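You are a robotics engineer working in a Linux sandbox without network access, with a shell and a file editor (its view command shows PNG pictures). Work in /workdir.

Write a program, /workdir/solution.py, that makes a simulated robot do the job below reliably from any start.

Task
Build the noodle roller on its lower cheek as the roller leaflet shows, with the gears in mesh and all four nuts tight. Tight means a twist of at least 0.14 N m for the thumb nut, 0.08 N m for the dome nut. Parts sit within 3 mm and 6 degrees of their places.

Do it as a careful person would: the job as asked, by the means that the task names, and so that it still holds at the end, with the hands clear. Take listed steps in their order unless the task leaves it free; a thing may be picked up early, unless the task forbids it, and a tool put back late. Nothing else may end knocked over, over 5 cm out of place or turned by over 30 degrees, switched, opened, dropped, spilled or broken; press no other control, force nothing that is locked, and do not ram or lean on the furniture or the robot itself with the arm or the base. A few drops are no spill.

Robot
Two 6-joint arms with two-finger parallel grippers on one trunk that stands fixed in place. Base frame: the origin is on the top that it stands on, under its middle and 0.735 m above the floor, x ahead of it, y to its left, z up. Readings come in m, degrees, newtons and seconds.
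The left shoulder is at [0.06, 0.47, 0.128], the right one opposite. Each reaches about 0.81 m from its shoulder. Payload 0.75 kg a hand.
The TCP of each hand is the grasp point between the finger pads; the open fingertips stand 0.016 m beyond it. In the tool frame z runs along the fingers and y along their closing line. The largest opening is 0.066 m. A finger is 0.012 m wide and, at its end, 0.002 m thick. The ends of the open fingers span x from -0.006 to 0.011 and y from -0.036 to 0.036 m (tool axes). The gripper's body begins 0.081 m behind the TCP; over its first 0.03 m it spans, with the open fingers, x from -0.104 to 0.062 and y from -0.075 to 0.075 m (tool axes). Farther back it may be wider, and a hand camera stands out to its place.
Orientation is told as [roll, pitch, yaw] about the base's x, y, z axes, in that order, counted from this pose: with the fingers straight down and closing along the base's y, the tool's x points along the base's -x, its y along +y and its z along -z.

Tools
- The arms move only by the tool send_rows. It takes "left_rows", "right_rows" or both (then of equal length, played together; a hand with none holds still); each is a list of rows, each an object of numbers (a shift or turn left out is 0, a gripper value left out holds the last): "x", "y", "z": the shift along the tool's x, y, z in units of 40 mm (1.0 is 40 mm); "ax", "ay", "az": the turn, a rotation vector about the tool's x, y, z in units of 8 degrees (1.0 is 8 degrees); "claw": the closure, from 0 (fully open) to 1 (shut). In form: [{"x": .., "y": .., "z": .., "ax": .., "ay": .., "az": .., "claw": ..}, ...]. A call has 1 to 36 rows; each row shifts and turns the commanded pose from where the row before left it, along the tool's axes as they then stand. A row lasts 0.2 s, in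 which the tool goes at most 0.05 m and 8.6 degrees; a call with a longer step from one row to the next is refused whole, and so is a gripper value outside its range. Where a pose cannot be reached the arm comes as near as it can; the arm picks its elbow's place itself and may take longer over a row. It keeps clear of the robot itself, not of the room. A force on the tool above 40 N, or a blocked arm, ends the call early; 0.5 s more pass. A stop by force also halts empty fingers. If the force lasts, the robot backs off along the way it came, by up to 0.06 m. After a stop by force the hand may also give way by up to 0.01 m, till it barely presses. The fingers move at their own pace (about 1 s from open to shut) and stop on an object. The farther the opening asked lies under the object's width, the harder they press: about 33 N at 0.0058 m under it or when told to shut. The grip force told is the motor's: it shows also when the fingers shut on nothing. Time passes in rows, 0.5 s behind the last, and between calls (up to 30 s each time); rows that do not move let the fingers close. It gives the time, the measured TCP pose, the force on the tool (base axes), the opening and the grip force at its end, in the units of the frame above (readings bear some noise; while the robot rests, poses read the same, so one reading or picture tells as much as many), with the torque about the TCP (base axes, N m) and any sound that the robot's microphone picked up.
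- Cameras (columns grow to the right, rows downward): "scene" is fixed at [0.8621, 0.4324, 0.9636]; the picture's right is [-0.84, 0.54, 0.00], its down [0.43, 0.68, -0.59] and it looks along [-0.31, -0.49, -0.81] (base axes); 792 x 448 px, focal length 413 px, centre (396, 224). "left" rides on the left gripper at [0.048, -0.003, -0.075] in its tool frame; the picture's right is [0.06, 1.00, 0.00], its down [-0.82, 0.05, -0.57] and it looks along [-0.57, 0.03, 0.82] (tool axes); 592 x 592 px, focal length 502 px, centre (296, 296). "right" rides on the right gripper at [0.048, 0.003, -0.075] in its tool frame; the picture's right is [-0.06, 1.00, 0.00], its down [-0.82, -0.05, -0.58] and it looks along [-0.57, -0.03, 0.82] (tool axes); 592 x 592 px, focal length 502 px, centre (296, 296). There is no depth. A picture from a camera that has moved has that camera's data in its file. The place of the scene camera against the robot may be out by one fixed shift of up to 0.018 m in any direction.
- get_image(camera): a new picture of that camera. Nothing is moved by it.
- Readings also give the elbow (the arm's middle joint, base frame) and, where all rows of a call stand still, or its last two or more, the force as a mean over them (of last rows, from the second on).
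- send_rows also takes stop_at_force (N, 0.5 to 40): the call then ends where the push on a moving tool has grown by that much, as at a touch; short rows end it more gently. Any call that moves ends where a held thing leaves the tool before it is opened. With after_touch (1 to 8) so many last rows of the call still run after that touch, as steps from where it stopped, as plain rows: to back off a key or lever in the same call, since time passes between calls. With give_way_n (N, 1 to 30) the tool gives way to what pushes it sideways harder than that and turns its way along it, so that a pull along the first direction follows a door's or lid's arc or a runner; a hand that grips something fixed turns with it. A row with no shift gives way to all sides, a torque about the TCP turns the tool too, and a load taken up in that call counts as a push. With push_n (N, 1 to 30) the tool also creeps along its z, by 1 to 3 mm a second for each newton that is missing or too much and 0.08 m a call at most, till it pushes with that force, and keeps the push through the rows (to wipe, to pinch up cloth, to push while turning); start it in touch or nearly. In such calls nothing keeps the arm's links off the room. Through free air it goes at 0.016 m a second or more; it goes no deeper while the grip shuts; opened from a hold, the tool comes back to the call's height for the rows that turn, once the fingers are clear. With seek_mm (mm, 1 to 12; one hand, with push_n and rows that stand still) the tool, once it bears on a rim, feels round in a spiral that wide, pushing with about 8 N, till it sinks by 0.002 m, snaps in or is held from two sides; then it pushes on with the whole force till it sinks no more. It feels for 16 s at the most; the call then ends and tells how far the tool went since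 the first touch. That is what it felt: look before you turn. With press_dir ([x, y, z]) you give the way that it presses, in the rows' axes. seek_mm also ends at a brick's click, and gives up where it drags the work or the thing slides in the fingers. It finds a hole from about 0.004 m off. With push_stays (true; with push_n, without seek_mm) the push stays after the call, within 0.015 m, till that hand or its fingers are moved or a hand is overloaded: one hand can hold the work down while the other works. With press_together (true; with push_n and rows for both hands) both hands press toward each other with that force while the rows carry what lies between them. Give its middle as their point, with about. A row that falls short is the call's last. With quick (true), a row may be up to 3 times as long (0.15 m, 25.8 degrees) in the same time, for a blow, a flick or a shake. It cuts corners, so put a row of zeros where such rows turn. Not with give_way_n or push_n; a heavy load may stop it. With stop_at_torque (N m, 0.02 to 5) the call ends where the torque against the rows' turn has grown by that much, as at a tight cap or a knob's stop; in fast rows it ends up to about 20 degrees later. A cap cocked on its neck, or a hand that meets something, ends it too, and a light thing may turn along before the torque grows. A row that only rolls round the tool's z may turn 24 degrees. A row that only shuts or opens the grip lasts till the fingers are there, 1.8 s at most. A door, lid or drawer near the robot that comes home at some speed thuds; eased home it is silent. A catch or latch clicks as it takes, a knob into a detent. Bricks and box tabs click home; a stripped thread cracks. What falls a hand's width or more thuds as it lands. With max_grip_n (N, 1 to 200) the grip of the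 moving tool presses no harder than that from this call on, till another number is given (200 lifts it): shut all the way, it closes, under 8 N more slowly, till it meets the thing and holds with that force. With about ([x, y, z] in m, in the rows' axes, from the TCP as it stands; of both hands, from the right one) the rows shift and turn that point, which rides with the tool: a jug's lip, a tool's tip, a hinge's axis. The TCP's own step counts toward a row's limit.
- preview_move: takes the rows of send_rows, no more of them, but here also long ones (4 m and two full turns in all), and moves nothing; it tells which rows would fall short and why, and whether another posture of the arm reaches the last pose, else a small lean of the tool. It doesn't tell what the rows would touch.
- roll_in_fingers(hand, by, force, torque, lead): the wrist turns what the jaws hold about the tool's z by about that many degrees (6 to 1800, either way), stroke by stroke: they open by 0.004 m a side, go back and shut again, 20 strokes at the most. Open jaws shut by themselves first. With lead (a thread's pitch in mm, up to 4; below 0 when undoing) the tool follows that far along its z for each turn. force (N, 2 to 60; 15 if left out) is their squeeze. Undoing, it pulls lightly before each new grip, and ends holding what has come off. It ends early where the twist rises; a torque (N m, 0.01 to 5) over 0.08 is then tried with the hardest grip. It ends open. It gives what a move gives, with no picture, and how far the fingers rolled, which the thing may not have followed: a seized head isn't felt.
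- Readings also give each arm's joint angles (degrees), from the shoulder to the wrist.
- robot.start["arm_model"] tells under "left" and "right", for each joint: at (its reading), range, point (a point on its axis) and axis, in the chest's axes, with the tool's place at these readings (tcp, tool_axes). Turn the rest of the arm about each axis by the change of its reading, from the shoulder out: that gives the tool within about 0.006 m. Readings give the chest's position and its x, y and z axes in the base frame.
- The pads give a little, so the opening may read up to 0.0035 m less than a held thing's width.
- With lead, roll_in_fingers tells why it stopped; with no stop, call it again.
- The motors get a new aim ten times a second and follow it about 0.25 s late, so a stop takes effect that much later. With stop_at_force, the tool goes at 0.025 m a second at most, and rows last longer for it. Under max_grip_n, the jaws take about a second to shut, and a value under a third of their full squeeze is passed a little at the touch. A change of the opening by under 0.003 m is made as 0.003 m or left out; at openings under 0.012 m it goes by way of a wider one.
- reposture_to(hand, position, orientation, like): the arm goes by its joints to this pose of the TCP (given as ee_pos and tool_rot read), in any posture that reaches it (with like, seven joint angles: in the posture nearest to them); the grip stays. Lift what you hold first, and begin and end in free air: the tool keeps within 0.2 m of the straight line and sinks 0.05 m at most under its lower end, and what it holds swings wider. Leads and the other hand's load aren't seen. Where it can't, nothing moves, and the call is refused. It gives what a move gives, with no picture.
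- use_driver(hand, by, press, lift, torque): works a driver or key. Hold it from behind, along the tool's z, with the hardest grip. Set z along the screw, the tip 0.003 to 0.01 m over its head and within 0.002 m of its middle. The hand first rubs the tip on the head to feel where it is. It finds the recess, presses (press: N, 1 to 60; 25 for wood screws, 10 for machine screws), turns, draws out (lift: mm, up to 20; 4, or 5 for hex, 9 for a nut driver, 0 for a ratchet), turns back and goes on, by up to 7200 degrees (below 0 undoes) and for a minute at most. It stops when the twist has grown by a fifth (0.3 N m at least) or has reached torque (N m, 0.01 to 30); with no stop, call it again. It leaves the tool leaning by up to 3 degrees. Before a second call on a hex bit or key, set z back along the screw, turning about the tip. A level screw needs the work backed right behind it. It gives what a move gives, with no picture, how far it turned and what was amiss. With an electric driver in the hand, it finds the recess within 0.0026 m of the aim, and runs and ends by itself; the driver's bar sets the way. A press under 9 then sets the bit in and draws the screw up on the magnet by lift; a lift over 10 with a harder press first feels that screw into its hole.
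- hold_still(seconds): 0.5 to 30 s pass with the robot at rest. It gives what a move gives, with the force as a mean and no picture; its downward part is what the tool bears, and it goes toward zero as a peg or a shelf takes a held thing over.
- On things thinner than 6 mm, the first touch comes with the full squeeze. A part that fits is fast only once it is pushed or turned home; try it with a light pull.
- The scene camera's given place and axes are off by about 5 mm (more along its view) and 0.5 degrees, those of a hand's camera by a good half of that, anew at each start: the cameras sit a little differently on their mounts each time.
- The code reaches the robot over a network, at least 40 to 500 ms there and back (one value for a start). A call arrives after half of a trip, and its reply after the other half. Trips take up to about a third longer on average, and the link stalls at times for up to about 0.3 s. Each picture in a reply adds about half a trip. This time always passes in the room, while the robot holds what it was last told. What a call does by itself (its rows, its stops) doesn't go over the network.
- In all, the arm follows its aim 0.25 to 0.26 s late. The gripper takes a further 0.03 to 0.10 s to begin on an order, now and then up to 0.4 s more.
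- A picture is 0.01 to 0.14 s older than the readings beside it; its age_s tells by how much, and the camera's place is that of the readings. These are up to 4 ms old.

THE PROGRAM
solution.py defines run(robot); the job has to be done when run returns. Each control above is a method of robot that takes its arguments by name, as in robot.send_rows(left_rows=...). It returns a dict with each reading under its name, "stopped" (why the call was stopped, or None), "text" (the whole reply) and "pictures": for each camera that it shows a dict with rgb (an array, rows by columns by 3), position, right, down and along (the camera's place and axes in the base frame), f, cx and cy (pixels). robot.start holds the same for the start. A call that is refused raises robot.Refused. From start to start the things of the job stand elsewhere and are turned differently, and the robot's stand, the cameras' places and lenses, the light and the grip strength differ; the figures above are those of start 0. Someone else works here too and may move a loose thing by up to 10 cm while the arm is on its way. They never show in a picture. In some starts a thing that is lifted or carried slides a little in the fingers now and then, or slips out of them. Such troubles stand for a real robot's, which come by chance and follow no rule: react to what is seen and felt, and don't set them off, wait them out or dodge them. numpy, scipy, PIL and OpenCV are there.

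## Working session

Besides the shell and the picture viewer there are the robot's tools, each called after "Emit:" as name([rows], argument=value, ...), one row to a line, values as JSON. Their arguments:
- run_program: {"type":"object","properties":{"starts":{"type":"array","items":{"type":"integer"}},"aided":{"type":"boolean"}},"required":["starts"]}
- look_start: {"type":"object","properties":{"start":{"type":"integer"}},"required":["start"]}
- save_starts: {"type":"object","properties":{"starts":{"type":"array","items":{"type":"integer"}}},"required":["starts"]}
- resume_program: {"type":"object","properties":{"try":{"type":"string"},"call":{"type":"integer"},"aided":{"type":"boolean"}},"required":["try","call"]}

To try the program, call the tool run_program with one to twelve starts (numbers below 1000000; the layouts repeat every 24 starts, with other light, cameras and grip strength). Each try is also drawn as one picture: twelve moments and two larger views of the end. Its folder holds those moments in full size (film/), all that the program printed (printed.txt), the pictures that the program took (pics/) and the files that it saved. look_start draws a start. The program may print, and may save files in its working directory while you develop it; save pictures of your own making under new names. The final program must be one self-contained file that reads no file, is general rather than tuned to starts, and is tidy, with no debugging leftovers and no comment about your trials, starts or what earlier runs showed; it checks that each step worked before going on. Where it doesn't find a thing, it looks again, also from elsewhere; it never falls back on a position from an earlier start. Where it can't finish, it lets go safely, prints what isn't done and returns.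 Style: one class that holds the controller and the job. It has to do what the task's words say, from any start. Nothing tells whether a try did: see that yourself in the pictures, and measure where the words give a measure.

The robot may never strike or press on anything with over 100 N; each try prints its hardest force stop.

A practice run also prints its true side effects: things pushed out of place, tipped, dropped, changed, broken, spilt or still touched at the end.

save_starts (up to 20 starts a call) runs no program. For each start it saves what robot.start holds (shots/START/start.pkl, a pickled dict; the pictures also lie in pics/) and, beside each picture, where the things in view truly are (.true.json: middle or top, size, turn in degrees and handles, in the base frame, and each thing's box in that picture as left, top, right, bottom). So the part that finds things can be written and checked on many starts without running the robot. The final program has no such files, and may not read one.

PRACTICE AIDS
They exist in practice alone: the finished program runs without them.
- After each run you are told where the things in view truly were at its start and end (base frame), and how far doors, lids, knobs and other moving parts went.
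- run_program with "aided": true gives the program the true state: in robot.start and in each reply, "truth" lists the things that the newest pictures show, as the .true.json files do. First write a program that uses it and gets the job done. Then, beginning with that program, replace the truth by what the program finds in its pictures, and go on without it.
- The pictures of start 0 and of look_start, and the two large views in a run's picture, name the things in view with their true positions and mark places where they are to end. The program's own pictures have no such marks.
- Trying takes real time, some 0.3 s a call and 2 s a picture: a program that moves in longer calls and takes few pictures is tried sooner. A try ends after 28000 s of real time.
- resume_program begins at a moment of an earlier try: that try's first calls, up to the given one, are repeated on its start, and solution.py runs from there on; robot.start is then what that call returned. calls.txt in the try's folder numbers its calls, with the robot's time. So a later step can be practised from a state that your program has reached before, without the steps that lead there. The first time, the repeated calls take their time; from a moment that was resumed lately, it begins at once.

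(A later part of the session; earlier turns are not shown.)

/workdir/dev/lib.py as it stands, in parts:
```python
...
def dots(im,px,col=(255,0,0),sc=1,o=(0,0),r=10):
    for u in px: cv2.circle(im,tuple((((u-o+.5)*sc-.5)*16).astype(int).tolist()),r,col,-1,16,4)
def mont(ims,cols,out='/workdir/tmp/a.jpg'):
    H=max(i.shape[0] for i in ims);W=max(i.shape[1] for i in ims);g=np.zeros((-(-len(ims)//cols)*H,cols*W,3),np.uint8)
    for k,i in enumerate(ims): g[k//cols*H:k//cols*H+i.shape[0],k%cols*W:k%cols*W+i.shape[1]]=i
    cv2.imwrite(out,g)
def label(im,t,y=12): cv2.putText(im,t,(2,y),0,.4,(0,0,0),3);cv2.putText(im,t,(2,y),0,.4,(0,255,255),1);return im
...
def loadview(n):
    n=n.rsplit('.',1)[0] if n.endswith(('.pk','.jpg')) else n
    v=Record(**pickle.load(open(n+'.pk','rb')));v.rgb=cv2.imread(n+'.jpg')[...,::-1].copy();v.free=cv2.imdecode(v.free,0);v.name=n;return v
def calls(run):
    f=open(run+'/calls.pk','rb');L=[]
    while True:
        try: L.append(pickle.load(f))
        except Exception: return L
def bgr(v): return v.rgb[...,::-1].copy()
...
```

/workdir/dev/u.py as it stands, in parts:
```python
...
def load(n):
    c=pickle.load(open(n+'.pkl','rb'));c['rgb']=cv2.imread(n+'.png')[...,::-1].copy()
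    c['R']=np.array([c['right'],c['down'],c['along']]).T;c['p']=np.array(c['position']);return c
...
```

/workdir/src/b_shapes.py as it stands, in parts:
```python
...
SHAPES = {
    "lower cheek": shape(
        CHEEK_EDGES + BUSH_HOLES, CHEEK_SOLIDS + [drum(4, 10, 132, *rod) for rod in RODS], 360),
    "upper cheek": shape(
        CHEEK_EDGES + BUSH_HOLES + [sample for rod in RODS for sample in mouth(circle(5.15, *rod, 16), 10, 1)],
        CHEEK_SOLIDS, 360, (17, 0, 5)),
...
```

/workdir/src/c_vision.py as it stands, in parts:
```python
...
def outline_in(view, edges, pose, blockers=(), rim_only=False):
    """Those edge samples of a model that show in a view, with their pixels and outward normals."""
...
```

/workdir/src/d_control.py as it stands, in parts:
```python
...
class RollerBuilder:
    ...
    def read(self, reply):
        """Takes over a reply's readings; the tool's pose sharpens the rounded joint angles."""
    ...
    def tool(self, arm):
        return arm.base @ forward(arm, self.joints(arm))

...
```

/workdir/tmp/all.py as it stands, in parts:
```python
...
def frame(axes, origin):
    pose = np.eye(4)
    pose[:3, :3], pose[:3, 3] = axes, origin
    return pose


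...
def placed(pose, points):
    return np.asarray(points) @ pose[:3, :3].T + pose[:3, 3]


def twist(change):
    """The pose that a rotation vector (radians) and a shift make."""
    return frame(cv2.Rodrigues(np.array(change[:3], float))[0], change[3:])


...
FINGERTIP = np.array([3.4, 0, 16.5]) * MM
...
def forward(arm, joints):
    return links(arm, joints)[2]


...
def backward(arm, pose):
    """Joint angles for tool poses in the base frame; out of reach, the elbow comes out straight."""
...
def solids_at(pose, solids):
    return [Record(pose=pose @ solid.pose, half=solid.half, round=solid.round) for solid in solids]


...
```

```bash
cd /workdir && cat src/f_planning.py src/g_handling.py exp/first.py dev/hooks.py dev/lib.py dev/build.sh dev/lg
```

```text
    # ------------------------------------------------------------ choosing grips

    def effort(self, arm, tools, opening, solids, rise):
        """What speaks against each tool pose, which the hand has to leave straight upward; and its joint angles."""
        joints, raised = self.solve(arm, tools), self.solve(arm, shift(z=rise) @ tools)
        margin = np.minimum(self.margin(arm, joints), self.margin(arm, raised))
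        slope, cost = np.abs(tools[:, 2, 1]), np.full(len(tools), np.inf)
        for index in np.flatnonzero((margin > 0) & (slope < 0.5) & (tools[:, 2, 2] < -0.3)):
            room = self.room(arm, joints[index], solids, opening, caution=3.5)
            if room > 0 or (room > -0.012 and self.room(arm, joints[index], solids, opening, caution=0.5) > 0):
                cost[index] = 25 / (margin[index] + 3) - 0.5 * min(room, 0) / MM + 12 * slope[index]
        return cost + 4 * (1 + tools[:, 2, 2]), joints

    def efforts(self, arm, part, site, pose, rise):
        """The effort and the wrist's roll of each of a site's grips, with the part in a pose."""
        key = arm.hand, id(site), pose.tobytes()
        if key not in self.known_efforts:
            solids, usable = self.solids(part) + solids_at(pose, part.shape.solids), np.isfinite(site.cost)
            cost, roll = np.full(usable.shape, np.inf), np.zeros(usable.shape)
            cost[usable], joints = self.effort(arm, pose @ site.tools[usable], site.width + JAW_PLAY, solids, rise)
            roll[usable] = joints[:, 5]
            self.known_efforts[key] = cost, roll
        return self.known_efforts[key]

    def transfer(self, part, start, goal, rise, period):
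        """The best way to bring a part from one pose to another in a single grip, or None."""
        plans = []
        for arm in self.arms.values():
            for site in GRIP_SITES[part.kind]:
                take, first_roll = self.efforts(arm, part, site, start, LIFT)
                if np.isinf(take).all() or any(plan.cost < take.min() + site.cost.min() + 2 for plan in plans):
                    continue
                put, last_roll = self.efforts(arm, part, site, goal, rise)
                for turn in range(0, 36, max(period // 10, 1)):
                    cost = take + site.cost + np.roll(put, -turn, 0) + abs(first_roll - np.roll(last_roll, -turn, 0)) / 80
                    best = np.unravel_index(cost.argmin(), cost.shape)
                    if np.isfinite(cost[best]):
                        plans.append(Record(cost=cost[best], arm=arm, site=site, tool=site.tools[best],
                                            goal=goal @ spin("z", 10 * turn), lean=LEANS[best]))
        return min(plans, key=lambda plan: plan.cost, default=None)

    # ------------------------------------------------------------ handling parts

    def refit(self, part, pose, views, spread, pivot=None):
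        """A part's pose fitted to the views from a guess that is a few millimetres off, and the share seen."""
        solids = self.solids(part)
        for sharpness, reaches in ((1.6, (6, 5, 4, 3)), (4, (4, 3, 2, 2))):
            close = closeups(views, placed(pose, part.shape.middle), part.shape.radius + 5 * MM, sharpness)
            pose = fit_shape(part.shape, pose, close, spread, reaches, solids, pivot)
        return pose, agreement(part.shape, pose, close, solids)

    def check_grip(self, arm):
        """Sees how the part lies in the fingers."""
        part, tool, view = arm.held, self.tool(arm), self.snapshot(arm)
        pose = tool @ part.grip
        ahead = unit(np.cross(tool[:3, 1], pose[:3, 2]))
        pivot = frame(np.c_[ahead, np.cross(pose[:3, 2], ahead), pose[:3, 2]], placed(pose, part.site.centre))
        seen, share = self.refit(part, pose, [view], [0.5, 2, 4 if part.shape.period else 0.01, 2, 0.4, 1.5], pivot)
        LOG('grip', part.kind, untwist(inverse(pivot) @ seen @ inverse(pose) @ pivot) * np.repeat([57.3, 1e3], 3), '%.2f' % share, arm.width)
        part.grip = inverse(tool) @ seen
        return view

    def pick(self, part, plan):
        arm, width = plan.arm, plan.site.width
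        self.park(self.other(arm))
        grasp, solids = self.solve(arm, part.pose @ plan.tool), self.obstacles(arm)
        opening = next((width + play for play in (0.018, 0.012) if self.room(arm, grasp, solids, width + play) > 0),
                       width + JAW_PLAY)
        self.jaws(arm, opening)
        self.travel(arm, self.solve(arm, shift(z=LIFT) @ part.pose @ plan.tool))
        self.glide(arm, shift(z=LIFT - 8 * MM) @ part.pose @ plan.tool)
        seen, share = self.refit(part, part.pose, [self.snapshot(arm)], [0.01, 0.01, 3 if part.shape.period else 0.01, 2, 2, 0.1])
        LOG('pick', part.kind, plan.arm.hand, plan.lean, (seen - part.pose)[:3, 3] * 1e3, '%.2f' % share)
        if share < 0.4:
            raise Trouble(f"the {part.kind} is not where it was")
        part.pose = seen
        self.glide(arm, shift(z=3 * MM) @ part.pose @ plan.tool)
        self.settle(arm, shift(z=0.7 * MM) @ part.pose @ plan.tool)
        self.jaws(arm, 0)
        if not -5 * MM < arm.width - width < 2 * MM:
            raise Trouble(f"the fingers missed the {part.kind}")
        grip = inverse(self.tool(arm)) @ part.pose
        part.grip = shift(*(placed(grip, plan.site.centre) - placed(inverse(plan.tool), plan.site.centre)) * (1, 0, 1)) @ inverse(plan.tool)
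        arm.held, part.holder, part.site = part, arm, plan.site
        self.glide(arm, shift(z=LIFT) @ self.tool(arm), 5 * MM)
        self.check_grip(arm)

    def release(self, arm):
        part = arm.held
        part.pose = self.tool(arm) @ part.grip
        self.glide(arm, self.tool(arm), push=np.zeros(3))
        self.jaws(arm, part.site.width + JAW_PLAY)
        arm.held = part.holder = None

    def insert(self, arm, goal, depth):
        part = arm.held
        above = shift(z=depth + 0.012) @ goal
        self.travel(arm, self.solve(arm, above @ inverse(part.grip)))
        self.glide(arm, shift(z=-7 * MM) @ above @ inverse(part.grip))
        self.check_grip(arm)
        for attempt in range(5):
            tool, point = goal @ inverse(part.grip), part.grip[:3, 3]
            self.settle(arm, shift(z=depth + 2 * MM) @ tool, point)
            heights = np.r_[depth, depth - 2 * MM, np.arange(depth - 5 * MM, 0, -4 * MM), -MM]
            self.follow(arm, self.line(arm, shift(z=heights) @ tool, point), push=np.zeros(3))
            self.glide(arm, shift(z=-MM) @ self.tool(arm), push=np.array([0, 0, -3]))
            miss = placed(self.tool(arm), point) - goal[:3, 3]
            LOG('insert', miss * 1e3, self.reply[arm.hand + '_ft_force'])
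            self.check_grip(arm)
            if miss[2] < 2 * MM:
                break
        self.release(arm)
        self.snapshot(arm)
        self.glide(arm, shift(z=LIFT) @ self.tool(arm))
def run(robot):
    try:
        job = RollerBuilder(Spy(robot))
        job.find_bench()
        for arm in job.arms.values(): job.survey(arm)
        M = list(LOOSE_PARTS); job.detect(job.views, M); LOG(M)
        for st in SEATS[:10]:
            job.known_efforts = {}; CHECK(job, st.kind)
            for p in sorted([p for p in job.parts if p.kind == st.kind and not p.fitted], key=lambda p: (tilt_of(p.pose) > 20, p.pose[0, 3])):
                plan = job.transfer(p, p.pose, st.pose, st.depth + .012, p.shape.period)
                if plan: break
            job.pick(p, plan); job.insert(plan.arm, plan.goal, st.depth); p.fitted = True; p.pose = plan.goal
    except Exception: LOG(_tb.format_exc())
    job.known_efforts = {}; CHECK(job, 'end')


# ======== DEV HOOKS ========
import pickle as _pk, time as _time, traceback as _tb, os as _os
np.set_printoptions(linewidth=220, suppress=True, precision=2)
cv2.setNumThreads(1)
_LOG = open('log.txt', 'w', buffering=1)
class Spy:
    def __init__(s, robot, n=0):
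        s.r, s.start, s.Refused, s.n, s.f, s.clock, s.truth = robot, robot.start, robot.Refused, n, open('calls.pk', 'wb'), 0, robot.start.get('truth')
        global SPY; SPY = s
        _pk.dump(('start', {}, {a: b for a, b in robot.start.items() if a != 'pictures'}), s.f)
    def __getattr__(s, name):
        def call(**k):
            o = getattr(s.r, name)(**k); s.n += 1; s.clock = o.get('clock', s.clock)
            if 'truth' in o and name == 'get_image': s.truth = o['truth']
            _pk.dump((name, k, {a: b for a, b in o.items() if a != 'pictures'}), s.f); s.f.flush()
            odd = [l for l in o['text'].split('\n') if not l.startswith(('clock', 'left_', 'right_', 'chest', 'left joints', 'right joints'))]
            if name != 'get_image' and (odd or o['stopped']): LOG('  !!', name, o['stopped'], odd)
            return o
        return call
def LOG(*a): print(f'[{SPY.n} {SPY.clock:.0f}s]', *a, file=_LOG)
def _keep(view, name, **more):
    cv2.imwrite(name + '.jpg', view.rgb[..., ::-1], [cv2.IMWRITE_JPEG_QUALITY, 97, cv2.IMWRITE_JPEG_SAMPLING_FACTOR, cv2.IMWRITE_JPEG_SAMPLING_FACTOR_444])
    view.name = _os.path.abspath(name)
    _pk.dump({**{k: v for k, v in vars(view).items() if k not in ('rgb', 'free')}, 'free': cv2.imencode('.png', view.free)[1], 'truth': SPY.truth, **more}, open(name + '.pk', 'wb'))
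_snapshot = RollerBuilder.snapshot
def _snap(self, arm):
    view = _snapshot(self, arm)
    _os.makedirs('v', exist_ok=True)
    light = Record(**{**vars(view), 'arm': Record(**{**vars(arm), 'held': None, 'sightings': None})})
    _keep(light, f'v/{SPY.n:04d}', parts=[{k: v for k, v in vars(p).items() if k not in ('shape', 'holder', 'seat')} | {'held': bool(p.holder)} for p in self.parts], fixtures=self.fixtures[len(FIXTURES):], base=self.base)
    view.name = light.name
    return view
RollerBuilder.snapshot = _snap

def CHECK(job, name):
    r = job.robot; job.robot = None
    job.reply = {a: b for a, b in job.reply.items() if a != 'pictures'}
    class P(_pk.Pickler):
        def persistent_id(s, o):
            for k, sh in SHAPES.items():
                if o is sh: return ('shape', k)
            if isinstance(o, np.ndarray) and o.dtype == np.uint8 and o.size > 1e5:
                return ('img', cv2.imencode('.jpg' if o.ndim == 3 else '.png', o, [cv2.IMWRITE_JPEG_QUALITY, 97, cv2.IMWRITE_JPEG_SAMPLING_FACTOR, cv2.IMWRITE_JPEG_SAMPLING_FACTOR_444] if o.ndim == 3 else [])[1].tobytes())
    with open(f'state_{SPY.n}.pk', 'wb') as f: P(f).dump(vars(job))
    job.robot = r; LOG('CHECK', name)
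def RESUME(robot, path):
    class U(_pk.Unpickler):
        def persistent_load(s, i): return SHAPES[i[1]] if i[0] == 'shape' else cv2.imdecode(np.frombuffer(i[1], np.uint8), -1)
    job = RollerBuilder.__new__(RollerBuilder); vars(job).update(U(open('/workdir/runs/' + path + '.pk', 'rb')).load())
    job.robot = Spy(robot, int(path.rsplit('_', 1)[1])); old = [a.told for a in job.arms.values()]
    if 'left_ee_pos' in robot.start: job.read(robot.start)
    LOG('resumed', np.array([a.told for a in job.arms.values()]) - old)
    return job
import glob,pickle,json,sys,time,os
_t=''.join(open(_f).read() for _f in sorted(glob.glob('/workdir/src/*.py')));open('/workdir/tmp/all.py','w').write(_t);exec(compile(_t,'/workdir/tmp/all.py','exec'))
np.set_printoptions(linewidth=200,suppress=True,precision=2)
def dots(im,px,col=(255,0,0),sc=1,o=(0,0),r=10):
    for u in px: cv2.circle(im,tuple((((u-o+.5)*sc-.5)*16).astype(int).tolist()),r,col,-1,16,4)
def mont(ims,cols,out='/workdir/tmp/a.jpg'):
    H=max(i.shape[0] for i in ims);W=max(i.shape[1] for i in ims);g=np.zeros((-(-len(ims)//cols)*H,cols*W,3),np.uint8)
    for k,i in enumerate(ims): g[k//cols*H:k//cols*H+i.shape[0],k%cols*W:k%cols*W+i.shape[1]]=i
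    cv2.imwrite(out,g)
def label(im,t,y=12): cv2.putText(im,t,(2,y),0,.4,(0,0,0),3);cv2.putText(im,t,(2,y),0,.4,(0,255,255),1);return im
def truth(s):
    th=json.load(open(f'/workdir/shots/{s%24}/pics/000_scene.true.json'))['things'];T={t['name']:t for t in th}
    uc=np.array(T['upper cheek']['centre']);d=uc-T['short roller']['centre'];B=spin('z',heading(d)-heading(np.array([-3.5,555])));o=uc-placed(B,[.061,.2645,0])
    return shift(o[0],o[1])@B,th
def loadview(n):
    n=n.rsplit('.',1)[0] if n.endswith(('.pk','.jpg')) else n
    v=Record(**pickle.load(open(n+'.pk','rb')));v.rgb=cv2.imread(n+'.jpg')[...,::-1].copy();v.free=cv2.imdecode(v.free,0);v.name=n;return v
def calls(run):
    f=open(run+'/calls.pk','rb');L=[]
    while True:
        try: L.append(pickle.load(f))
        except Exception: return L
def bgr(v): return v.rgb[...,::-1].copy()
def overlay(v,items,im=None,col=(255,0,0),sc=1,o=(0,0),r=9):
    im=bgr(v) if im is None else im
    for e,p in items: dots(im,outline_in(v,SHAPES[e].edges if isinstance(e,str) else e,p).pixels,col,sc,o,r)
    return im
def LOG(*a): print(*a)
def offline(run,relocate=True,upto=None):
    L=calls(run);st=dict(L[0][2]);s=int(run.rsplit('start',1)[1])
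    V=[loadview(f) for f in sorted(glob.glob(run+'/v/*.pk'))[:upto]]
    st['pictures']={h:dict(right=[1,0,0],down=[0,1,0],along=[0,0,1],position=[0,0,0]) for h in HANDS}
    job=RollerBuilder(Record(start=st));job.base=V[0].base;job.fixtures+=V[0].fixtures;job.truth=st.get('truth');job.leaflet=V[0].fixtures[0]
    for k,p in KIT_PLACES: job.add(k,shift(*np.array(p)*MM))
    for v in V:
        a=job.arms[v.arm.hand];v.saved=v.arm
        for k in('offsets','base','mount','first_mount'):
            if hasattr(v.arm,k): setattr(a,k,getattr(v.arm,k))
        v.arm=a
    job.views=V
    for v in V: v.pose=v.arm.base@forward(v.arm,v.told+v.arm.offsets)@v.arm.mount
    if relocate:
        if '/009_' in run or '/010_' in run:
            S=pickle.load(open(f'/workdir/shots/{s}/start.pkl','rb'));j0=RollerBuilder(Record(start=S))
            for h,a in job.arms.items():
                ms=np.array([locate_mount(v,j0.arms[h].mount) for v in V[:28] if v.arm is a]);a.first_mount=np.median(ms,0);a.mdev=norm(ms[:,:3,3]-a.first_mount[:3,3])*1e3
            for v in V: job.sight(v,1.5)
            for a in job.arms.values(): job.calibrate(a)
        for v in V: job.sight(v,.5)
        for a in job.arms.values(): job.calibrate(a);a.misfit=norm(job.misfit[:-12].reshape(-1,6))
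    return job

def cached(run):
    f=run+'/cache.pk'
    if not os.path.exists(f):
        job=offline(run);pickle.dump(({h:{k:getattr(a,k) for k in('offsets','base','mount','first_mount')} for h,a in job.arms.items()},[v.pose for v in job.views]),open(f,'wb'));return job
    job=offline(run,False);A,P=pickle.load(open(f,'rb'))
    for h in A: vars(job.arms[h]).update(A[h])
    for v,p in zip(job.views,P): v.pose=p
    return job
def trueK(job,th=None):
    T=[t for t in job.truth if t['name'] in('upper cheek','short roller','long roller')];P=np.array([t['centre'][:2] for t in T])
    Q=np.array([{'u':(61,265),'s':(60,-290),'l':(60,-210)}[t['name'][0]] for t in T])*MM
    p,q=(P-P.mean(0))@[1,1j],(Q-Q.mean(0))@[1,1j]
    return shift(*Q.mean(0))@spin('z',np.angle((q*p.conj()).sum(),deg=True))@shift(*-P.mean(0))
def crop(v,p,r,size=220,items=(),gamma=1):
    c=project(v,p);R=r*v.focal/norm(p-v.pose[:3,3]);sc=size/2/R;o=c-R
    im=cv2.warpAffine(bgr(v),np.array([[sc,0,(.5-o[0])*sc-.5],[0,sc,(.5-o[1])*sc-.5]]),(size,size),flags=cv2.INTER_CUBIC)
    im=(255*(im/255)**gamma).astype(np.uint8)
    return overlay(v,items,im,(0,0,255),sc,o,6)
def leads(r):
    "per call: (hand, told before, told after, cmd, previous row cmd)"
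    L=calls(r);job=offline(r,False,1);X=[]
    for name,k,o in L[1:]:
        if name=='get_image': continue
        b={h:a.told for h,a in job.arms.items()};job.read(o)
        for h,a in job.arms.items():
            if name=='reposture_to' and k['hand']==h: a.aim=frame(Rotation.from_euler('xyz',k['orientation'],degrees=True).as_matrix()*(-1,1,-1),k['position']);a.ok=1
            for w in k.get(h+'_rows',[]): p=a.aim;a.aim=a.aim@twist(np.r_[np.radians([8*w.get(n,0) for n in('ax','ay','az')]),[.04*w.get(n,0) for n in 'xyz']])
            if 'x' in k.get(h+'_rows',[{}])[0] and hasattr(a,'ok'): X.append(Record(h=h,q0=b[h],q=a.told,c=backward(a,a.aim),c0=backward(a,p),n=len(k[h+'_rows']),g=jacobian(a,a.told,(0,0,-.1))[5],a=a))
    return X
#!/bin/bash
# build.sh [experiment.py]  -> solution.py (without argument: the final file, LOG lines stripped)
cd /workdir
if [ -n "$1" ]; then cat src/*.py dev/hooks.py "$1" > solution.py; else cat src/*.py | grep -v '^ *LOG(' > solution.py; fi
python3 -m py_compile solution.py && wc -l solution.py
#!/bin/bash
sed -E 's/ +/ /g; s/\[ /[/g; s/ \]/]/g; s/([0-9]\.[0-9])[0-9]([] ,])/\1\2/g; s/-0\.0?([] ])/0\1/g; s/\b0\.0?([] ])/0\1/g; s/^\[([0-9]+) ([0-9]+)s\]/\1/' /workdir/runs/$1/log.txt | grep -vE "CHECK|detect" | cut -c1-${2:-150}
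```

```bash
cd /workdir && dev/lg 014_start10; echo; dev/lg 014_start13 | head -40; echo; dev/lg 014_start21
```

```text
91 []
95 pick bush right -9 [-0.2 0.2 0] 0.85
106 grip bush [0 -0.6 0 1.0 0 0.3] 0.8 0.0238
109 grip bush [0 -0.2 0 0.1 0 -0.2] 0.8 0.0238
119 insert [0 0.3 0.2] [-2.1, -3.3, 6.5]
120 grip bush [0 -0.1 0 0 0 -0.1] 0.8 0.0238
128 pick bush right 6 [0 0.4 0] 0.81
134 grip bush [0 0.5 0 0.1 0 0.1] 0.7 0.0241
137 grip bush [0 0 0 0 0 -0.1] 0.7 0.0241
143 insert [0 -0.5 0] [-1.1, -1.3, 6.9]
144 grip bush [0 -0.2 0 0 0 0.2] 0.7 0.0241
152 pick short roller right -6 [0.4 -0.1 0] 0.80
160 grip short roller [-0.2 -1.5 -3.3 -0.3 0 0] 0.8 0.0112
163 grip short roller [0 0 0 0 0 -0.1] 0.8 0.0112
167 insert [1.2 0.3 -0.4] [-2.7, -3.3, 3.2]
168 grip short roller [0 0.5 0.2 0 0 0] 0.8 0.0112
176 pick long roller right 6 [0 -0.3 0] 0.73
183 grip long roller [0.7 0.9 0 0 0 -0.5] 0.7 0.0112
186 grip long roller [-0.2 0 0.1 0 0 0] 0.7 0.0112
194 insert [0.7 -0.3 -0.5] [1.7, 1.9, 2.7]
195 grip long roller [-0.2 0 0 0 0 0] 0.7 0.0112
204 pick sleeve right 33 [0.1 0.1 0] 0.87
211 grip sleeve [0 0 0 0 0 0.3] 0.8 0.0146
214 grip sleeve [0 -0.1 0 0 0 -0.1] 0.8 0.0146
224 insert [0.1 0.1 0.3] [-5.1, -8.0, 7.5]
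225 grip sleeve [0 0 0 -0.5 0.1 -2.3] 0.7 0.0146
233 pick sleeve right -9 [0 -0.5 0] 0.77
238 grip sleeve [0.3 -0.1 0 0.2 0 -0.4] 0.7 0.0146
241 grip sleeve [0.1 0 0 0 0 0] 0.7 0.0146
245 insert [-0.2 0.5 -4.6] [-3.9, -2.4, 0.7]
246 grip sleeve [-0.3 0 0 -1.1 0 0.2] 0.5 0.0146
254 pick sleeve right -21 [-0.3 -0.8 0] 0.78
263 grip sleeve [0.4 -1.3 0 0.1 0 -0.3] 0.8 0.0146
266 grip sleeve [0.1 2.0 0 1.4 -0.1 -0.9] 0.8 0.0146
273 insert [6.1 11.6 11.4] [-1.5, -1.4, 0.4]
274 grip sleeve [-0.2 0.5 0 -0.8 -0.2 0] 0 0.0115
280 insert [12.2 18.1 55.4] [-7.0, -5.7, 1.9]
281 grip sleeve [0 0 0 0.1 0 0.1] 0.1 0.0087
285 insert [0.8 -1.2 -4.7] [-4.5, -4.3, -0.3]
286 grip sleeve [0 -0.2 0 0 0 -0.1] 0 0.0087
295 pick upper cheek left 33 [0.5 -0.7 0] 0.79
304 grip upper cheek [-0.1 0.1 -0.2 0.2 0.1 -0.3] 0.7 0.0476
307 grip upper cheek [0 0.6 0.2 0 -0.1 0.6] 0.8 0.0476
317 insert [0.5 -1.6 10.7] [-7.2, 8.4, -2.0]
318 grip upper cheek [-0.1 -0.5 -0.2 0.1 0.1 -0.6] 0.8 0.0476
322 insert [1.4 -1.6 9.8] [-11.3, 15.2, 0.9]
323 grip upper cheek [0 -0.4 0 0 0 0] 0.8 0.0476
330 insert [1.2 -0.2 -0.4] [-5.2, 7.2, 2.2]
331 grip upper cheek [0.1 0.3 0.2 -0.2 -0.1 0.5] 0.7 0.0476
340 pick bush right -6 [0 0.1 0] 0.85
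346 grip bush [-0.2 0.6 0 -0.3 0 0.1] 0.8 0.0241
349 grip bush [-0.2 -0.1 0 0 0 -0.1] 0.8 0.0241
353 insert [1.1 0.9 8.0] [-0.3, 0.1, 7.2]
354 grip bush [0.2 -0.7 0 -0.4 0 1.1] 0.7 0.0241
359 insert [1.7 0.1 3.2] [-3.7, -3.6, 2.4]
360 grip bush [0.1 2.0 0 0.3 0 -0.6] 0.7 0.0238
364 insert [0.6 -0.3 -0.1] [-6.7, -6.9, -1.2]
365 grip bush [0.1 0.2 0 0 0 0.4] 0.7 0.0238
373 pick bush right -9 [-0.1 0 0] 0.87
378 grip bush [0 0.3 0 -0.1 0 0] 0.8 0.0235
381 grip bush [0 0 0 0 0 0] 0.8 0.0235
388 insert [3.6 4.4 16.7] [-8.0, -8.8, 2.5]
389 grip bush [-0.1 4.0 0 0 0 0.2] 0.8 0.0235
396 insert [1.3 0.3 0] [-4.3, -5.4, 5.7]
397 grip bush [0 0 0 0.2 0 -0.1] 0.8 0.0235

91 []
95 pick bush right 9 [0 0.5 0] 0.77
100 grip bush [0 -0.4 0 0 -0.1 -0.1] 0.7 0.0241
103 grip bush [0 -0.5 0 0.1 0 -0.3] 0.7 0.0241
109 insert [0.7 0.5 2.1] [-2.1, -2.2, 4.1]
110 grip bush [0 -0.9 0 0.2 0 0.2] 0.7 0.0241
117 insert [0.8 0.9 8.] [-0.4, -1.6, 3.2]
118 grip bush [0 -1.2 0 0.3 0 0.1] 0.7 0.0238
121 insert [3.9 3.6 8.8] [-0.4, -1.2, 3.9]
122 grip bush [0 -3.3 0 0 0 0.1] 0.8 0.0238
136 insert [2.1 3.4 10.] [-4.4, -6.3, 13.2]
137 grip bush [0 -0.9 0 1.0 0 -0.7] 0.6 0.0238
141 insert [4.6 2.1 10.1] [-1.4, -1.0, 14.1]
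142 grip bush [0 -0.6 0 0.1 0 -0.3] 0.6 0.0238
150 pick bush right 6 [0.2 0 0] 0.85
158 grip bush [0 0.1 0 0 0 0] 0.7 0.0238
161 grip bush [0 0 0 0 0 -0.1] 0.7 0.0238
168 insert [1.6 -0.3 2.1] [-4.0, -4.9, 7.6]
169 grip bush [0 1.7 0 0 -0.1 0.1] 0.7 0.0238
173 insert [1.3 -0.4 1.0] [-0.2, -1.1, 10.0]
174 grip bush [-0.1 0.6 0 0.4 0.1 -0.3] 0.6 0.0241
182 pick short roller right -9 [0.3 -0.3 0] 0.76
187 grip short roller [0.5 -1.1 -2.1 0.2 -0.1 -0.5] 0.8 0.0116
190 grip short roller [-0.1 0.2 -0.5 0 0 0] 0.8 0.0116
195 insert [9.6 5.3 14.1] [-5.2, -6.6, 1.6]
196 grip short roller [-0.2 5.5 -0.8 0 0 0.8] 0.8 0.0116
200 insert [8.4 5.4 14.8] [1.2, 0.9, 7.0]
201 grip short roller [0 5.4 0.7 0.1 0 0.5] 0.8 0.0116
205 insert [10.1 6.2 14.7] [-4.5, -5.5, 8.1]
206 grip short roller [0.1 3.4 0.4 0.7 0.1 -0.1] 0.6 0.0116
209 insert [12.0 7.8 14.6] [-3.5, -5.4, 8.3]
210 grip short roller [0.1 3.4 3.6 1.1 0.1 -0.4] 0.5 0.0116
216 insert [6.7 2.7 6.0] [-4.2, -6.7, 6.5]
217 grip short roller [0.4 1.8 2.6 -0.3 0 1.2] 0.4 0.0116
225 pick long roller right -21 [0 0 0] 0.75
238 grip long roller [0.1 -0.4 4.7 0.5 -0.2 -0.8] 0.7 0.0112
241 grip long roller [-0.1 0.3 0.5 0 0 0] 0.7 0.0112
245 insert [2.8 8.7 14.6] [-0.4, -0.4, 7.0]
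246 grip long roller [0.1 2.6 -1.8 0.1 0 0] 0.5 0.0112
249 insert [1.9 8.3 14.0] [-0.7, 1.2, 6.5]

92 []
96 pick bush right -9 [0.1 0.4 0] 0.85
105 grip bush [0 -0.1 0 0.1 0 -0.1] 0.8 0.0239
108 grip bush [0 0.3 0 0 0 0.1] 0.8 0.0241
121 insert [-0.8 -0.3 1.0] [7.6, 7.4, 8.7]
122 grip bush [0 0 0 0 0 0.1] 0.8 0.0241
130 pick bush right 12 [0 0 0] 0.78
138 grip bush [0 -0.4 0 -0.3 0.1 -0.5] 0.7 0.0237
141 grip bush [0 -0.3 0 0 -0.1 -0.1] 0.8 0.0237
146 !! send_rows stopped in row 3 (right hand): the force on the tool passed its limit at 42 N (the readings are from after the stop); the commanded p
146 Traceback (most recent call last):
 File "solution.py", line 1427, in run
 job.pick(p, plan); job.insert(plan.arm, plan.goal, st.depth); p.fitted = True; p.pose = plan.goal
 ~~~~~~~~~~^^^^^^^^^^^^^^^^^^^^^^^^^^^^^^^
 File "solution.py", line 1349, in insert
 self.settle(arm, shift(z=depth + 2 * MM) @ tool, point)
 ~~~~~~~~~~~^^^^^^^^^^^^^^^^^^^^^^^^^^^^^^^^^^^^^^^^^^^^
 File "solution.py", line 1048, in settle
 self.glide(arm, goal, point=point)
 ~~~~~~~~~~^^^^^^^^^^^^^^^^^^^^^^^^
 File "solution.py", line 1039, in glide
 self.follow(arm, self.line(arm, poses, point), **options)
 ~~~~~~~~~~~^^^^^^^^^^^^^^^^^^^^^^^^^^^^^^^^^^^^^^^^^^^^^^
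 File "solution.py", line 1010, in follow
 self.send(arm, forward(arm, np.array(aims)), **options)
 ~~~~~~~~~^^^^^^^^^^^^^^^^^^^^^^^^^^^^^^^^^^^^^^^^^^^^^^
 File "solution.py", line 989, in send
 raise Trouble(f"the {arm.hand} arm stopped: {self.reply['stopped'] or 'out of reach'}")
<run_path>.Trouble: the right arm stopped: stopped in row 3 (right hand): the force on the tool passed its limit at 42 N (the readings are from after 
```

```bash
cd /workdir && ls runs/014_start13 runs/014_start13/v | tr '\n' ' '; cat dev/fake.py; du -sh runs
```

```text
runs/014_start13: calls.pk calls.txt film film.png log.txt pics printed.txt solution.py state_146.pk state_178.pk state_221.pk state_274.pk state_307.pk state_330.pk state_383.pk state_440.pk state_489.pk state_91.pk v  runs/014_start13/v: 0008.jpg 0008.pk 0011.jpg 0011.pk 0014.jpg 0014.pk 0017.jpg 0017.pk 0020.jpg 0020.pk 0023.jpg 0023.pk 0026.jpg 0026.pk 0029.jpg 0029.pk 0032.jpg 0032.pk 0035.jpg 0035.pk 0038.jpg 0038.pk 0041.jpg 0041.pk 0044.jpg 0044.pk 0047.jpg 0047.pk 0051.jpg 0051.pk 0054.jpg 0054.pk 0057.jpg 0057.pk 0060.jpg 0060.pk 0063.jpg 0063.pk 0066.jpg 0066.pk 0069.jpg 0069.pk 0072.jpg 0072.pk 0075.jpg 0075.pk 0078.jpg 0078.pk 0081.jpg 0081.pk 0084.jpg 0084.pk 0087.jpg 0087.pk 0090.jpg 0090.pk 0095.jpg 0095.pk 0100.jpg 0100.pk 0103.jpg 0103.pk 0110.jpg 0110.pk 0118.jpg 0118.pk 0122.jpg 0122.pk 0137.jpg 0137.pk 0142.jpg 0142.pk 0145.jpg 0145.pk 0150.jpg 0150.pk 0158.jpg 0158.pk 0161.jpg 0161.pk 0169.jpg 0169.pk 0174.jpg 0174.pk 0177.jpg 0177.pk 0182.jpg 0182.pk 0187.jpg 0187.pk 0190.jpg 0190.pk 0196.jpg 0196.pk 0201.jpg 0201.pk 0206.jpg 0206.pk 0210.jpg 0210.pk 0217.jpg 0217.pk 0220.jpg 0220.pk 0225.jpg 0225.pk 0238.jpg 0238.pk 0241.jpg 0241.pk 0246.jpg 0246.pk 0250.jpg 0250.pk 0259.jpg 0259.pk 0263.jpg 0263.pk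 0270.jpg 0270.pk 0273.jpg 0273.pk 0278.jpg 0278.pk 0287.jpg 0287.pk 0290.jpg 0290.pk 0298.jpg 0298.pk 0303.jpg 0303.pk 0306.jpg 0306.pk 0311.jpg 0311.pk 0318.jpg 0318.pk 0321.jpg 0321.pk 0326.jpg 0326.pk 0329.jpg 0329.pk 0334.jpg 0334.pk 0339.jpg 0339.pk 0342.jpg 0342.pk 0352.jpg 0352.pk 0360.jpg 0360.pk 0368.jpg 0368.pk 0375.jpg 0375.pk 0379.jpg 0379.pk 0382.jpg 0382.pk 0388.jpg 0388.pk 0393.jpg 0393.pk 0396.jpg 0396.pk 0405.jpg 0405.pk 0410.jpg 0410.pk 0421.jpg 0421.pk 0429.jpg 0429.pk 0436.jpg 0436.pk 0439.jpg 0439.pk 0445.jpg 0445.pk 0453.jpg 0453.pk 0456.jpg 0456.pk 0471.jpg 0471.pk 0476.jpg 0476.pk exec(open('/workdir/dev/lib.py').read())
rng=np.random.default_rng(0)
def fake(job):
    job.n=0
    for a in job.arms.values(): a.tb=DEAD_BAND*rng.uniform(.75,1.3,6);a.b0=rng.normal(0,[.08,.25,.2,.07,.07,.07]);a.told=PARKED.copy();a.in_step=True
    def send(arm,aims,**k):
        job.n+=1;N=twist(np.r_[rng.normal(0,np.radians(.15),3),rng.normal(0,.0004,3)])
        for A in aims:
            c=backward(arm,A@N);c=c-SAG*jacobian(arm,c,(0,0,-.1))[5]-arm.b0;arm.told=np.clip(arm.told,c-arm.tb,c+arm.tb)
    job.send=send
888M	runs
```

```bash
cd /workdir && rm -rf runs/*/pics; cat > dev/trace.py <<'EOF'
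exec(open('/workdir/dev/lib.py').read())
run='/workdir/runs/'+sys.argv[1];a,b=int(sys.argv[2]),int(sys.argv[3])
L=calls(run);V=sorted(glob.glob(run+'/v/*.pk'));n0=0
try: n0=int(open(run+'/log.txt').readline().split()[0][1:]) if 'resumed' in open(run+'/log.txt').readline() else 0
except Exception: pass
arms={}
for f in V:
    if int(f[-7:-3])<=b+8 or len(arms)<1: v=pickle.load(open(f,'rb'));arms[v['arm'].hand]=v['arm']
job=RollerBuilder.__new__(RollerBuilder);job.arms=arms
for arm in arms.values(): arm.ok=0
for n,(name,k,o) in enumerate(L[1:],n0+1):
    if name=='get_image':
        f=f'{run}/v/{n:04d}.pk'
        if os.path.exists(f) and n<=b:
            v=pickle.load(open(f,'rb'))['arm'];arms[v.hand].aim=v.aim
        if a<=n<=b: print(n,'img',k['camera'])
        continue
    job.read(o)
    for h,arm in arms.items():
        if name=='reposture_to' and k['hand']==h: arm.aim=frame(Rotation.from_euler('xyz',k['orientation'],degrees=True).as_matrix()*(-1,1,-1),k['position'])
        rows=k.get(h+'_rows',[])
        for w in rows: arm.aim=arm.aim@twist(np.r_[np.radians([8*w.get(c,0) for c in('ax','ay','az')]),[.04*w.get(c,0) for c in 'xyz']])
        if (rows or k.get('hand')==h) and a<=n<=b:
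            T=job.tool(arm);c=backward(arm,arm.aim);C=arm.base@forward(arm,c+arm.offsets)
            f=lambda x,p=1:'['+' '.join(f'{y:.{p}f}' for y in x)+']'
            print(n,h[0],len(rows),'tip',f(placed(T,FINGERTIP)*1e3),'cmd-',f((placed(C,FINGERTIP)-placed(T,FINGERTIP))*1e3),'lead',f(c-arm.told,2),'F',f(arm.base[:3,:3]@o[h+'_ft_force']),'w%.1f'%(arm.width*1e3),*(['T',f(arm.base[:3,:3]@o[h+'_torque'],2),'q',f(arm.told,2)] if len(sys.argv)>4 else []))
EOF
python3 dev/trace.py 014_start21 106 146; python3 dev/trace.py 014_start13 101 142
```

```text
106 r 21 tip [-3.8 21.1 46.3] cmd- [3.2 0.5 10.6] lead [-0.20 -1.83 1.69 -0.08 -1.51 0.06] F [-6.4 -8.9 -0.5] w23.9
107 r 2 tip [-1.3 10.5 34.3] cmd- [4.6 -0.1 21.3] lead [-0.35 -2.28 0.51 -0.04 -0.34 -0.26] F [10.4 17.2 2.3] w24.1
108 img right
109 r 1 tip [2.0 12.8 34.2] cmd- [-1.0 4.2 17.5] lead [0.33 -1.66 0.03 -0.09 -0.13 0.39] F [8.0 11.0 5.0] w24.1
110 r 1 tip [0.7 14.1 34.3] cmd- [1.3 2.9 24.0] lead [-0.06 -2.27 0.00 0.35 0.03 -0.36] F [11.0 16.0 1.0] w24.1
111 r 1 tip [0.3 13.9 34.3] cmd- [1.3 2.8 23.5] lead [-0.03 -2.21 -0.01 0.23 0.03 -0.34] F [12.6 16.4 1.7] w24.1
112 r 1 tip [0.7 13.7 34.3] cmd- [-0.8 4.4 23.0] lead [0.37 -2.01 -0.30 -0.21 0.26 0.26] F [10.3 14.4 0.3] w24.1
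113 r 1 tip [0.7 13.6 34.2] cmd- [0.3 3.1 21.6] lead [-0.01 -2.18 0.26 0.43 -0.15 -0.25] F [12.1 15.6 2.0] w24.1
114 r 1 tip [0.7 13.6 34.3] cmd- [-1.9 4.7 21.7] lead [0.42 -2.15 0.21 -0.07 -0.12 0.17] F [9.4 12.6 0.1] w24.1
115 r 1 tip [0.7 13.1 34.4] cmd- [-2.6 5.7 21.6] lead [0.53 -2.12 0.16 -0.06 -0.19 0.09] F [12.0 16.0 1.1] w24.1
116 r 1 tip [-1.3 12.4 34.4] cmd- [1.0 4.8 13.1] lead [0.10 -1.00 -0.40 0.24 -0.40 -0.53] F [-10.7 -15.6 -1.3] w24.1
117 r 1 tip [-0.7 13.7 34.3] cmd- [1.4 4.1 22.1] lead [0.15 -2.19 0.27 -0.11 -0.55 -0.38] F [6.6 8.9 -0.8] w24.1
118 r 1 tip [-0.2 14.2 33.6] cmd- [1.4 3.6 23.5] lead [0.14 -2.05 -0.31 -0.16 0.10 -0.19] F [12.7 16.9 0.7] w24.1
119 r 1 tip [-0.2 14.4 33.5] cmd- [1.1 3.2 22.9] lead [0.12 -2.22 0.14 -0.09 -0.15 -0.06] F [11.8 16.6 1.4] w24.1
120 r 5 tip [-0.5 14.5 25.5] cmd- [0.9 2.1 7.7] lead [0.05 -0.56 -0.30 -0.02 -0.01 0.04] F [-2.2 -2.8 2.5] w24.1
121 r 1 tip [-0.6 14.4 25.4] cmd- [-1.5 0.5 2.9] lead [0.12 0.08 -0.75 0.09 0.89 -0.05] F [7.1 7.9 8.7] w24.1
122 img right
123 r 1 tip [-0.6 14.3 25.3] cmd- [-0.0 2.3 15.6] lead [0.12 -1.32 -0.32 0.03 0.42 -0.01] F [10.2 13.6 3.8] w23.9
124 r 1 tip [-0.7 15.0 25.8] cmd- [0.0 1.7 15.1] lead [0.13 -1.23 -0.42 -0.11 0.62 -0.03] F [4.4 6.7 1.4] w32.1
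125 img right
126 r 4 tip [-1.9 12.3 44.2] cmd- [1.8 6.1 31.0] lead [0.16 -2.21 -1.33 0.09 0.38 -0.33] F [3.2 3.3 -3.3] w32.1
127 r 1 tip [-2.6 12.4 45.2] cmd- [2.5 6.0 30.1] lead [0.14 -2.09 -1.39 -0.01 0.31 -0.33] F [-3.1 -4.3 -1.5] w43.1
128 r 32 tip [88.7 -358.5 49.7] cmd- [3.6 -0.0 4.9] lead [-0.12 -0.10 -0.79 0.04 0.38 -0.03] F [-1.6 -0.8 2.2] w43.1
129 r 2 tip [90.7 -357.8 40.0] cmd- [6.5 3.8 8.4] lead [0.22 -0.34 -1.01 0.24 -0.16 -0.23] F [-7.7 -3.0 -0.1] w43.1
130 img right
131 r 2 tip [93.9 -356.4 28.9] cmd- [0.4 1.8 2.7] lead [0.19 -0.32 -0.01 0.04 -0.07 -0.54] F [2.0 0.4 3.6] w43.1
132 r 1 tip [92.4 -357.1 25.3] cmd- [1.5 1.8 7.1] lead [0.20 -0.87 -0.00 -0.04 -0.13 -0.58] F [4.9 0.6 1.8] w43.1
133 r 1 tip [91.6 -357.7 24.8] cmd- [3.3 2.4 5.3] lead [0.18 -0.19 -0.76 0.02 0.32 -0.34] F [-3.9 -1.0 1.8] w43.1
134 r 1 tip [91.6 -356.9 24.5] cmd- [3.0 2.3 5.2] lead [0.19 -0.19 -0.76 -0.03 0.42 -0.06] F [-0.4 0.1 3.1] w43.1
135 r 1 tip [90.7 -357.1 24.2] cmd- [4.8 2.0 10.2] lead [0.18 -0.80 -0.75 -0.21 0.24 0.02] F [-1.5 -1.6 -0.3] w43.1
136 r 1 tip [91.1 -357.1 24.3] cmd- [4.4 1.9 10.1] lead [0.18 -0.80 -0.76 -0.21 0.35 0.02] F [2.1 0.7 -0.1] w23.7
137 r 6 tip [92.9 -356.9 48.2] cmd- [6.6 3.0 19.5] lead [0.24 -1.63 -1.23 -0.17 0.54 0.39] F [0.4 -0.9 -5.4] w23.7
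138 img right
139 r 26 tip [-5.1 -8.1 55.0] cmd- [4.3 2.4 5.6] lead [-0.19 0.28 -1.48 0.02 0.45 0.00] F [0.4 1.2 6.3] w23.7
140 r 3 tip [-5.7 -7.8 54.8] cmd- [13.0 -6.5 -10.1] lead [-1.39 1.10 -0.07 0.06 -1.04 -0.72] F [-15.7 -13.7 13.5] w23.7
141 img right
142 r 3 tip [-5.1 -7.1 55.3] cmd- [13.1 -11.2 -21.1] lead [-1.66 1.71 0.76 -0.01 -1.34 -0.99] F [-12.4 -8.2 21.6] w23.7
143 r 3 tip [-4.4 -6.1 55.5] cmd- [14.0 -16.2 -28.6] lead [-1.93 2.44 0.66 -0.40 -0.66 -0.97] F [-8.2 0.1 29.8] w23.7
144 r 3 tip [-4.1 -5.8 55.7] cmd- [14.8 -19.9 -35.8] lead [-2.23 2.84 1.26 -0.38 -0.98 -1.08] F [-5.7 2.7 35.5] w23.7
145 r 3 tip [-4.2 -5.8 55.8] cmd- [17.4 -21.6 -39.1] lead [-2.52 3.70 0.20 -0.47 -0.14 -1.07] F [-11.8 -2.7 29.8] w23.7
146 r 3 tip [-4.4 -6.8 55.5] cmd- [17.1 -25.4 -49.1] lead [-2.72 3.65 2.24 -0.46 -1.98 -1.21] F [0.1 -0.7 2.0] w23.7
101 r 21 tip [0.6 16.7 49.0] cmd- [1.8 4.5 8.8] lead [0.13 -0.29 -1.06 -0.09 0.23 0.10] F [-4.5 -6.0 -0.4] w24.1
102 r 2 tip [1.1 15.1 37.8] cmd- [3.4 2.4 7.7] lead [-0.10 -0.42 -0.61 -0.14 -0.05 0.23] F [-2.7 -3.2 0.6] w24.1
103 img right
104 r 1 tip [1.5 14.9 32.4] cmd- [2.2 2.3 19.0] lead [-0.10 -1.91 -0.09 0.13 0.03 -0.17] F [8.5 12.4 -0.6] w24.1
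105 r 1 tip [1.7 15.2 32.5] cmd- [2.6 3.7 23.0] lead [-0.10 -2.04 -0.60 0.26 0.40 0.00] F [6.6 8.6 -3.2] w24.1
106 r 1 tip [0.1 15.7 33.3] cmd- [4.1 3.2 23.7] lead [-0.12 -2.12 -0.55 -0.13 0.23 0.10] F [5.7 8.4 -3.3] w24.1
107 r 1 tip [0.4 15.6 35.8] cmd- [4.7 2.9 22.5] lead [-0.09 -1.89 -0.73 -0.38 0.34 0.42] F [7.8 12.3 -1.4] w24.1
108 r 5 tip [1.5 15.7 27.3] cmd- [1.8 -0.0 2.4] lead [-0.24 -0.09 -0.30 0.27 0.19 0.32] F [2.7 3.0 3.2] w24.1
109 r 1 tip [1.5 15.7 26.5] cmd- [1.9 1.0 3.6] lead [-0.12 -0.16 -0.38 0.07 0.10 0.16] F [-2.0 -2.3 4.1] w24.1
110 img right
111 r 2 tip [1.2 15.8 33.0] cmd- [3.6 3.2 24.4] lead [-0.14 -2.13 -0.69 0.08 0.51 0.50] F [8.1 12.0 -4.5] w24.1
112 r 1 tip [1.3 15.8 34.4] cmd- [3.8 2.9 23.8] lead [-0.10 -2.13 -0.56 -0.16 0.37 0.64] F [8.0 11.8 -3.6] w24.1
113 r 1 tip [1.3 15.8 34.4] cmd- [3.7 2.9 24.2] lead [-0.10 -2.17 -0.58 -0.11 0.41 0.64] F [6.9 10.3 -4.3] w24.1
114 r 1 tip [1.0 15.5 34.3] cmd- [4.0 3.2 25.0] lead [-0.09 -2.24 -0.59 -0.17 0.34 0.68] F [6.9 10.1 -4.2] w24.1
115 r 1 tip [1.0 15.5 34.3] cmd- [4.2 3.2 25.7] lead [-0.10 -2.31 -0.58 -0.20 0.32 0.67] F [6.0 11.0 -4.1] w24.1
116 r 5 tip [1.8 16.4 32.2] cmd- [1.7 -0.7 -1.4] lead [-0.20 0.06 0.19 0.05 -0.42 0.85] F [3.0 4.4 12.3] w23.8
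117 r 1 tip [1.8 16.3 32.1] cmd- [1.8 0.9 4.2] lead [-0.13 -0.24 -0.35 0.07 0.12 0.22] F [-0.3 -1.6 3.2] w23.8
118 img right
119 r 1 tip [1.3 15.5 35.0] cmd- [3.4 2.2 22.9] lead [-0.09 -2.33 -0.01 -0.23 -0.10 0.62] F [7.4 12.0 -3.0] w23.8
120 r 5 tip [5.1 18.9 32.8] cmd- [-1.4 -3.1 -2.4] lead [-0.16 0.04 0.24 0.36 0.54 0.54] F [5.2 8.3 9.9] w23.8
121 r 1 tip [5.1 19.0 32.8] cmd- [1.9 0.6 4.0] lead [-0.14 -0.24 -0.30 0.04 0.11 0.22] F [-0.3 -1.2 3.9] w23.8
122 img right
123 r 1 tip [2.4 16.8 37.8] cmd- [1.9 1.2 19.9] lead [-0.13 -2.21 0.29 0.10 -0.15 0.56] F [9.9 13.1 -0.6] w23.8
124 r 1 tip [2.2 16.6 38.0] cmd- [1.5 -0.1 5.0] lead [-0.12 -0.22 -0.62 0.01 0.78 0.29] F [-0.2 -0.7 1.0] w23.8
125 r 1 tip [2.2 16.5 38.1] cmd- [1.2 -0.6 3.0] lead [-0.10 -0.19 -0.24 -0.10 0.38 0.46] F [0.1 1.3 2.7] w23.8
126 r 1 tip [2.3 16.6 38.0] cmd- [1.0 -0.8 1.5] lead [-0.10 0.02 -0.38 -0.06 0.57 0.43] F [2.4 3.7 5.9] w23.8
127 r 1 tip [2.6 16.7 37.8] cmd- [0.5 -1.2 -0.1] lead [-0.12 0.14 -0.32 0.06 0.62 0.45] F [1.3 3.7 5.0] w23.8
128 r 1 tip [2.6 16.7 37.8] cmd- [0.0 -1.4 -1.7] lead [-0.10 0.29 -0.31 0.12 0.64 0.57] F [-0.4 0.8 7.0] w23.8
129 r 1 tip [2.6 16.7 37.8] cmd- [-0.2 -1.7 -3.1] lead [-0.11 0.43 -0.31 0.14 0.68 0.58] F [2.0 2.2 8.1] w23.8
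130 r 1 tip [2.6 16.8 37.6] cmd- [-0.5 -2.1 -4.4] lead [-0.10 0.55 -0.29 0.13 0.72 0.82] F [-0.7 -0.0 7.7] w23.8
131 r 1 tip [2.5 16.9 37.5] cmd- [-0.6 -2.4 -5.5] lead [-0.12 0.67 -0.31 0.17 0.80 1.03] F [-0.8 -0.6 10.4] w23.8
132 r 1 tip [2.9 17.0 36.6] cmd- [-1.2 -3.0 -6.0] lead [-0.16 0.47 0.16 0.34 0.38 1.01] F [-0.8 -0.2 8.9] w23.8
133 r 1 tip [2.9 17.1 36.4] cmd- [-1.3 -2.7 -5.3] lead [-0.10 0.60 -0.26 0.28 0.90 1.11] F [2.3 2.2 9.7] w23.8
134 r 1 tip [2.3 17.0 35.8] cmd- [-0.9 -2.8 -5.1] lead [-0.12 0.50 -0.07 0.19 0.65 1.07] F [-1.6 -2.0 9.2] w23.8
135 r 5 tip [3.6 19.2 34.1] cmd- [-2.7 -7.0 -17.8] lead [-0.34 1.29 0.85 0.58 0.06 0.96] F [3.2 6.3 21.7] w23.8
136 r 1 tip [3.6 19.1 33.9] cmd- [-1.0 -2.8 -10.0] lead [-0.13 0.92 0.14 0.19 0.14 0.44] F [-4.1 -6.5 13.2] w23.8
137 img right
138 r 1 tip [3.4 17.1 35.2] cmd- [0.3 -1.4 14.6] lead [-0.10 -2.02 0.86 -0.01 -0.16 0.73] F [10.5 14.5 0.1] w23.8
139 r 1 tip [2.6 16.5 35.8] cmd- [2.9 -1.0 17.2] lead [-0.42 -1.58 -0.51 0.45 1.12 -0.16] F [7.0 10.5 -2.6] w23.8
140 r 5 tip [6.4 19.5 35.5] cmd- [-5.4 -7.9 -19.4] lead [-0.22 1.34 0.93 0.83 0.51 1.00] F [4.3 5.1 20.6] w23.8
141 r 1 tip [6.7 18.4 34.8] cmd- [-1.9 -3.1 -10.5] lead [-0.15 0.92 0.17 0.47 0.26 0.64] F [-1.4 -1.1 14.1] w23.8
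142 img right
```

```bash
cd /workdir && cat > dev/show.py <<'EOF'
# show.py RUN cols n n n...  : views with the believed parts drawn
exec(open('/workdir/dev/lib.py').read())
run=sys.argv[1];ims=[]
for n in sys.argv[3:]:
    if ':' in n: run,n=n.split(':')
    v=loadview(f'/workdir/runs/{run}/v/{int(n.rstrip("r")):04d}');a=v.arm;T=a.base@forward(a,v.told+a.offsets)
    P=[(p['kind'],T@p['grip'] if p['held'] in(True,a.hand) else p['pose']) for p in v.parts]
    S=[s for k,p in P for s in solids_at(p,SHAPES[k].solids)];im=bgr(v)
    if not n.endswith('r'):
        for k,p in P: dots(im,outline_in(v,SHAPES[k].edges,p,S).pixels,(0,255,0),r=12)
    ims.append(label(im,n))
mont(ims,int(sys.argv[2]))
EOF
python3 dev/show.py 014_start13 3 103 145 161 177 190 196
```

```text
(no output)
```

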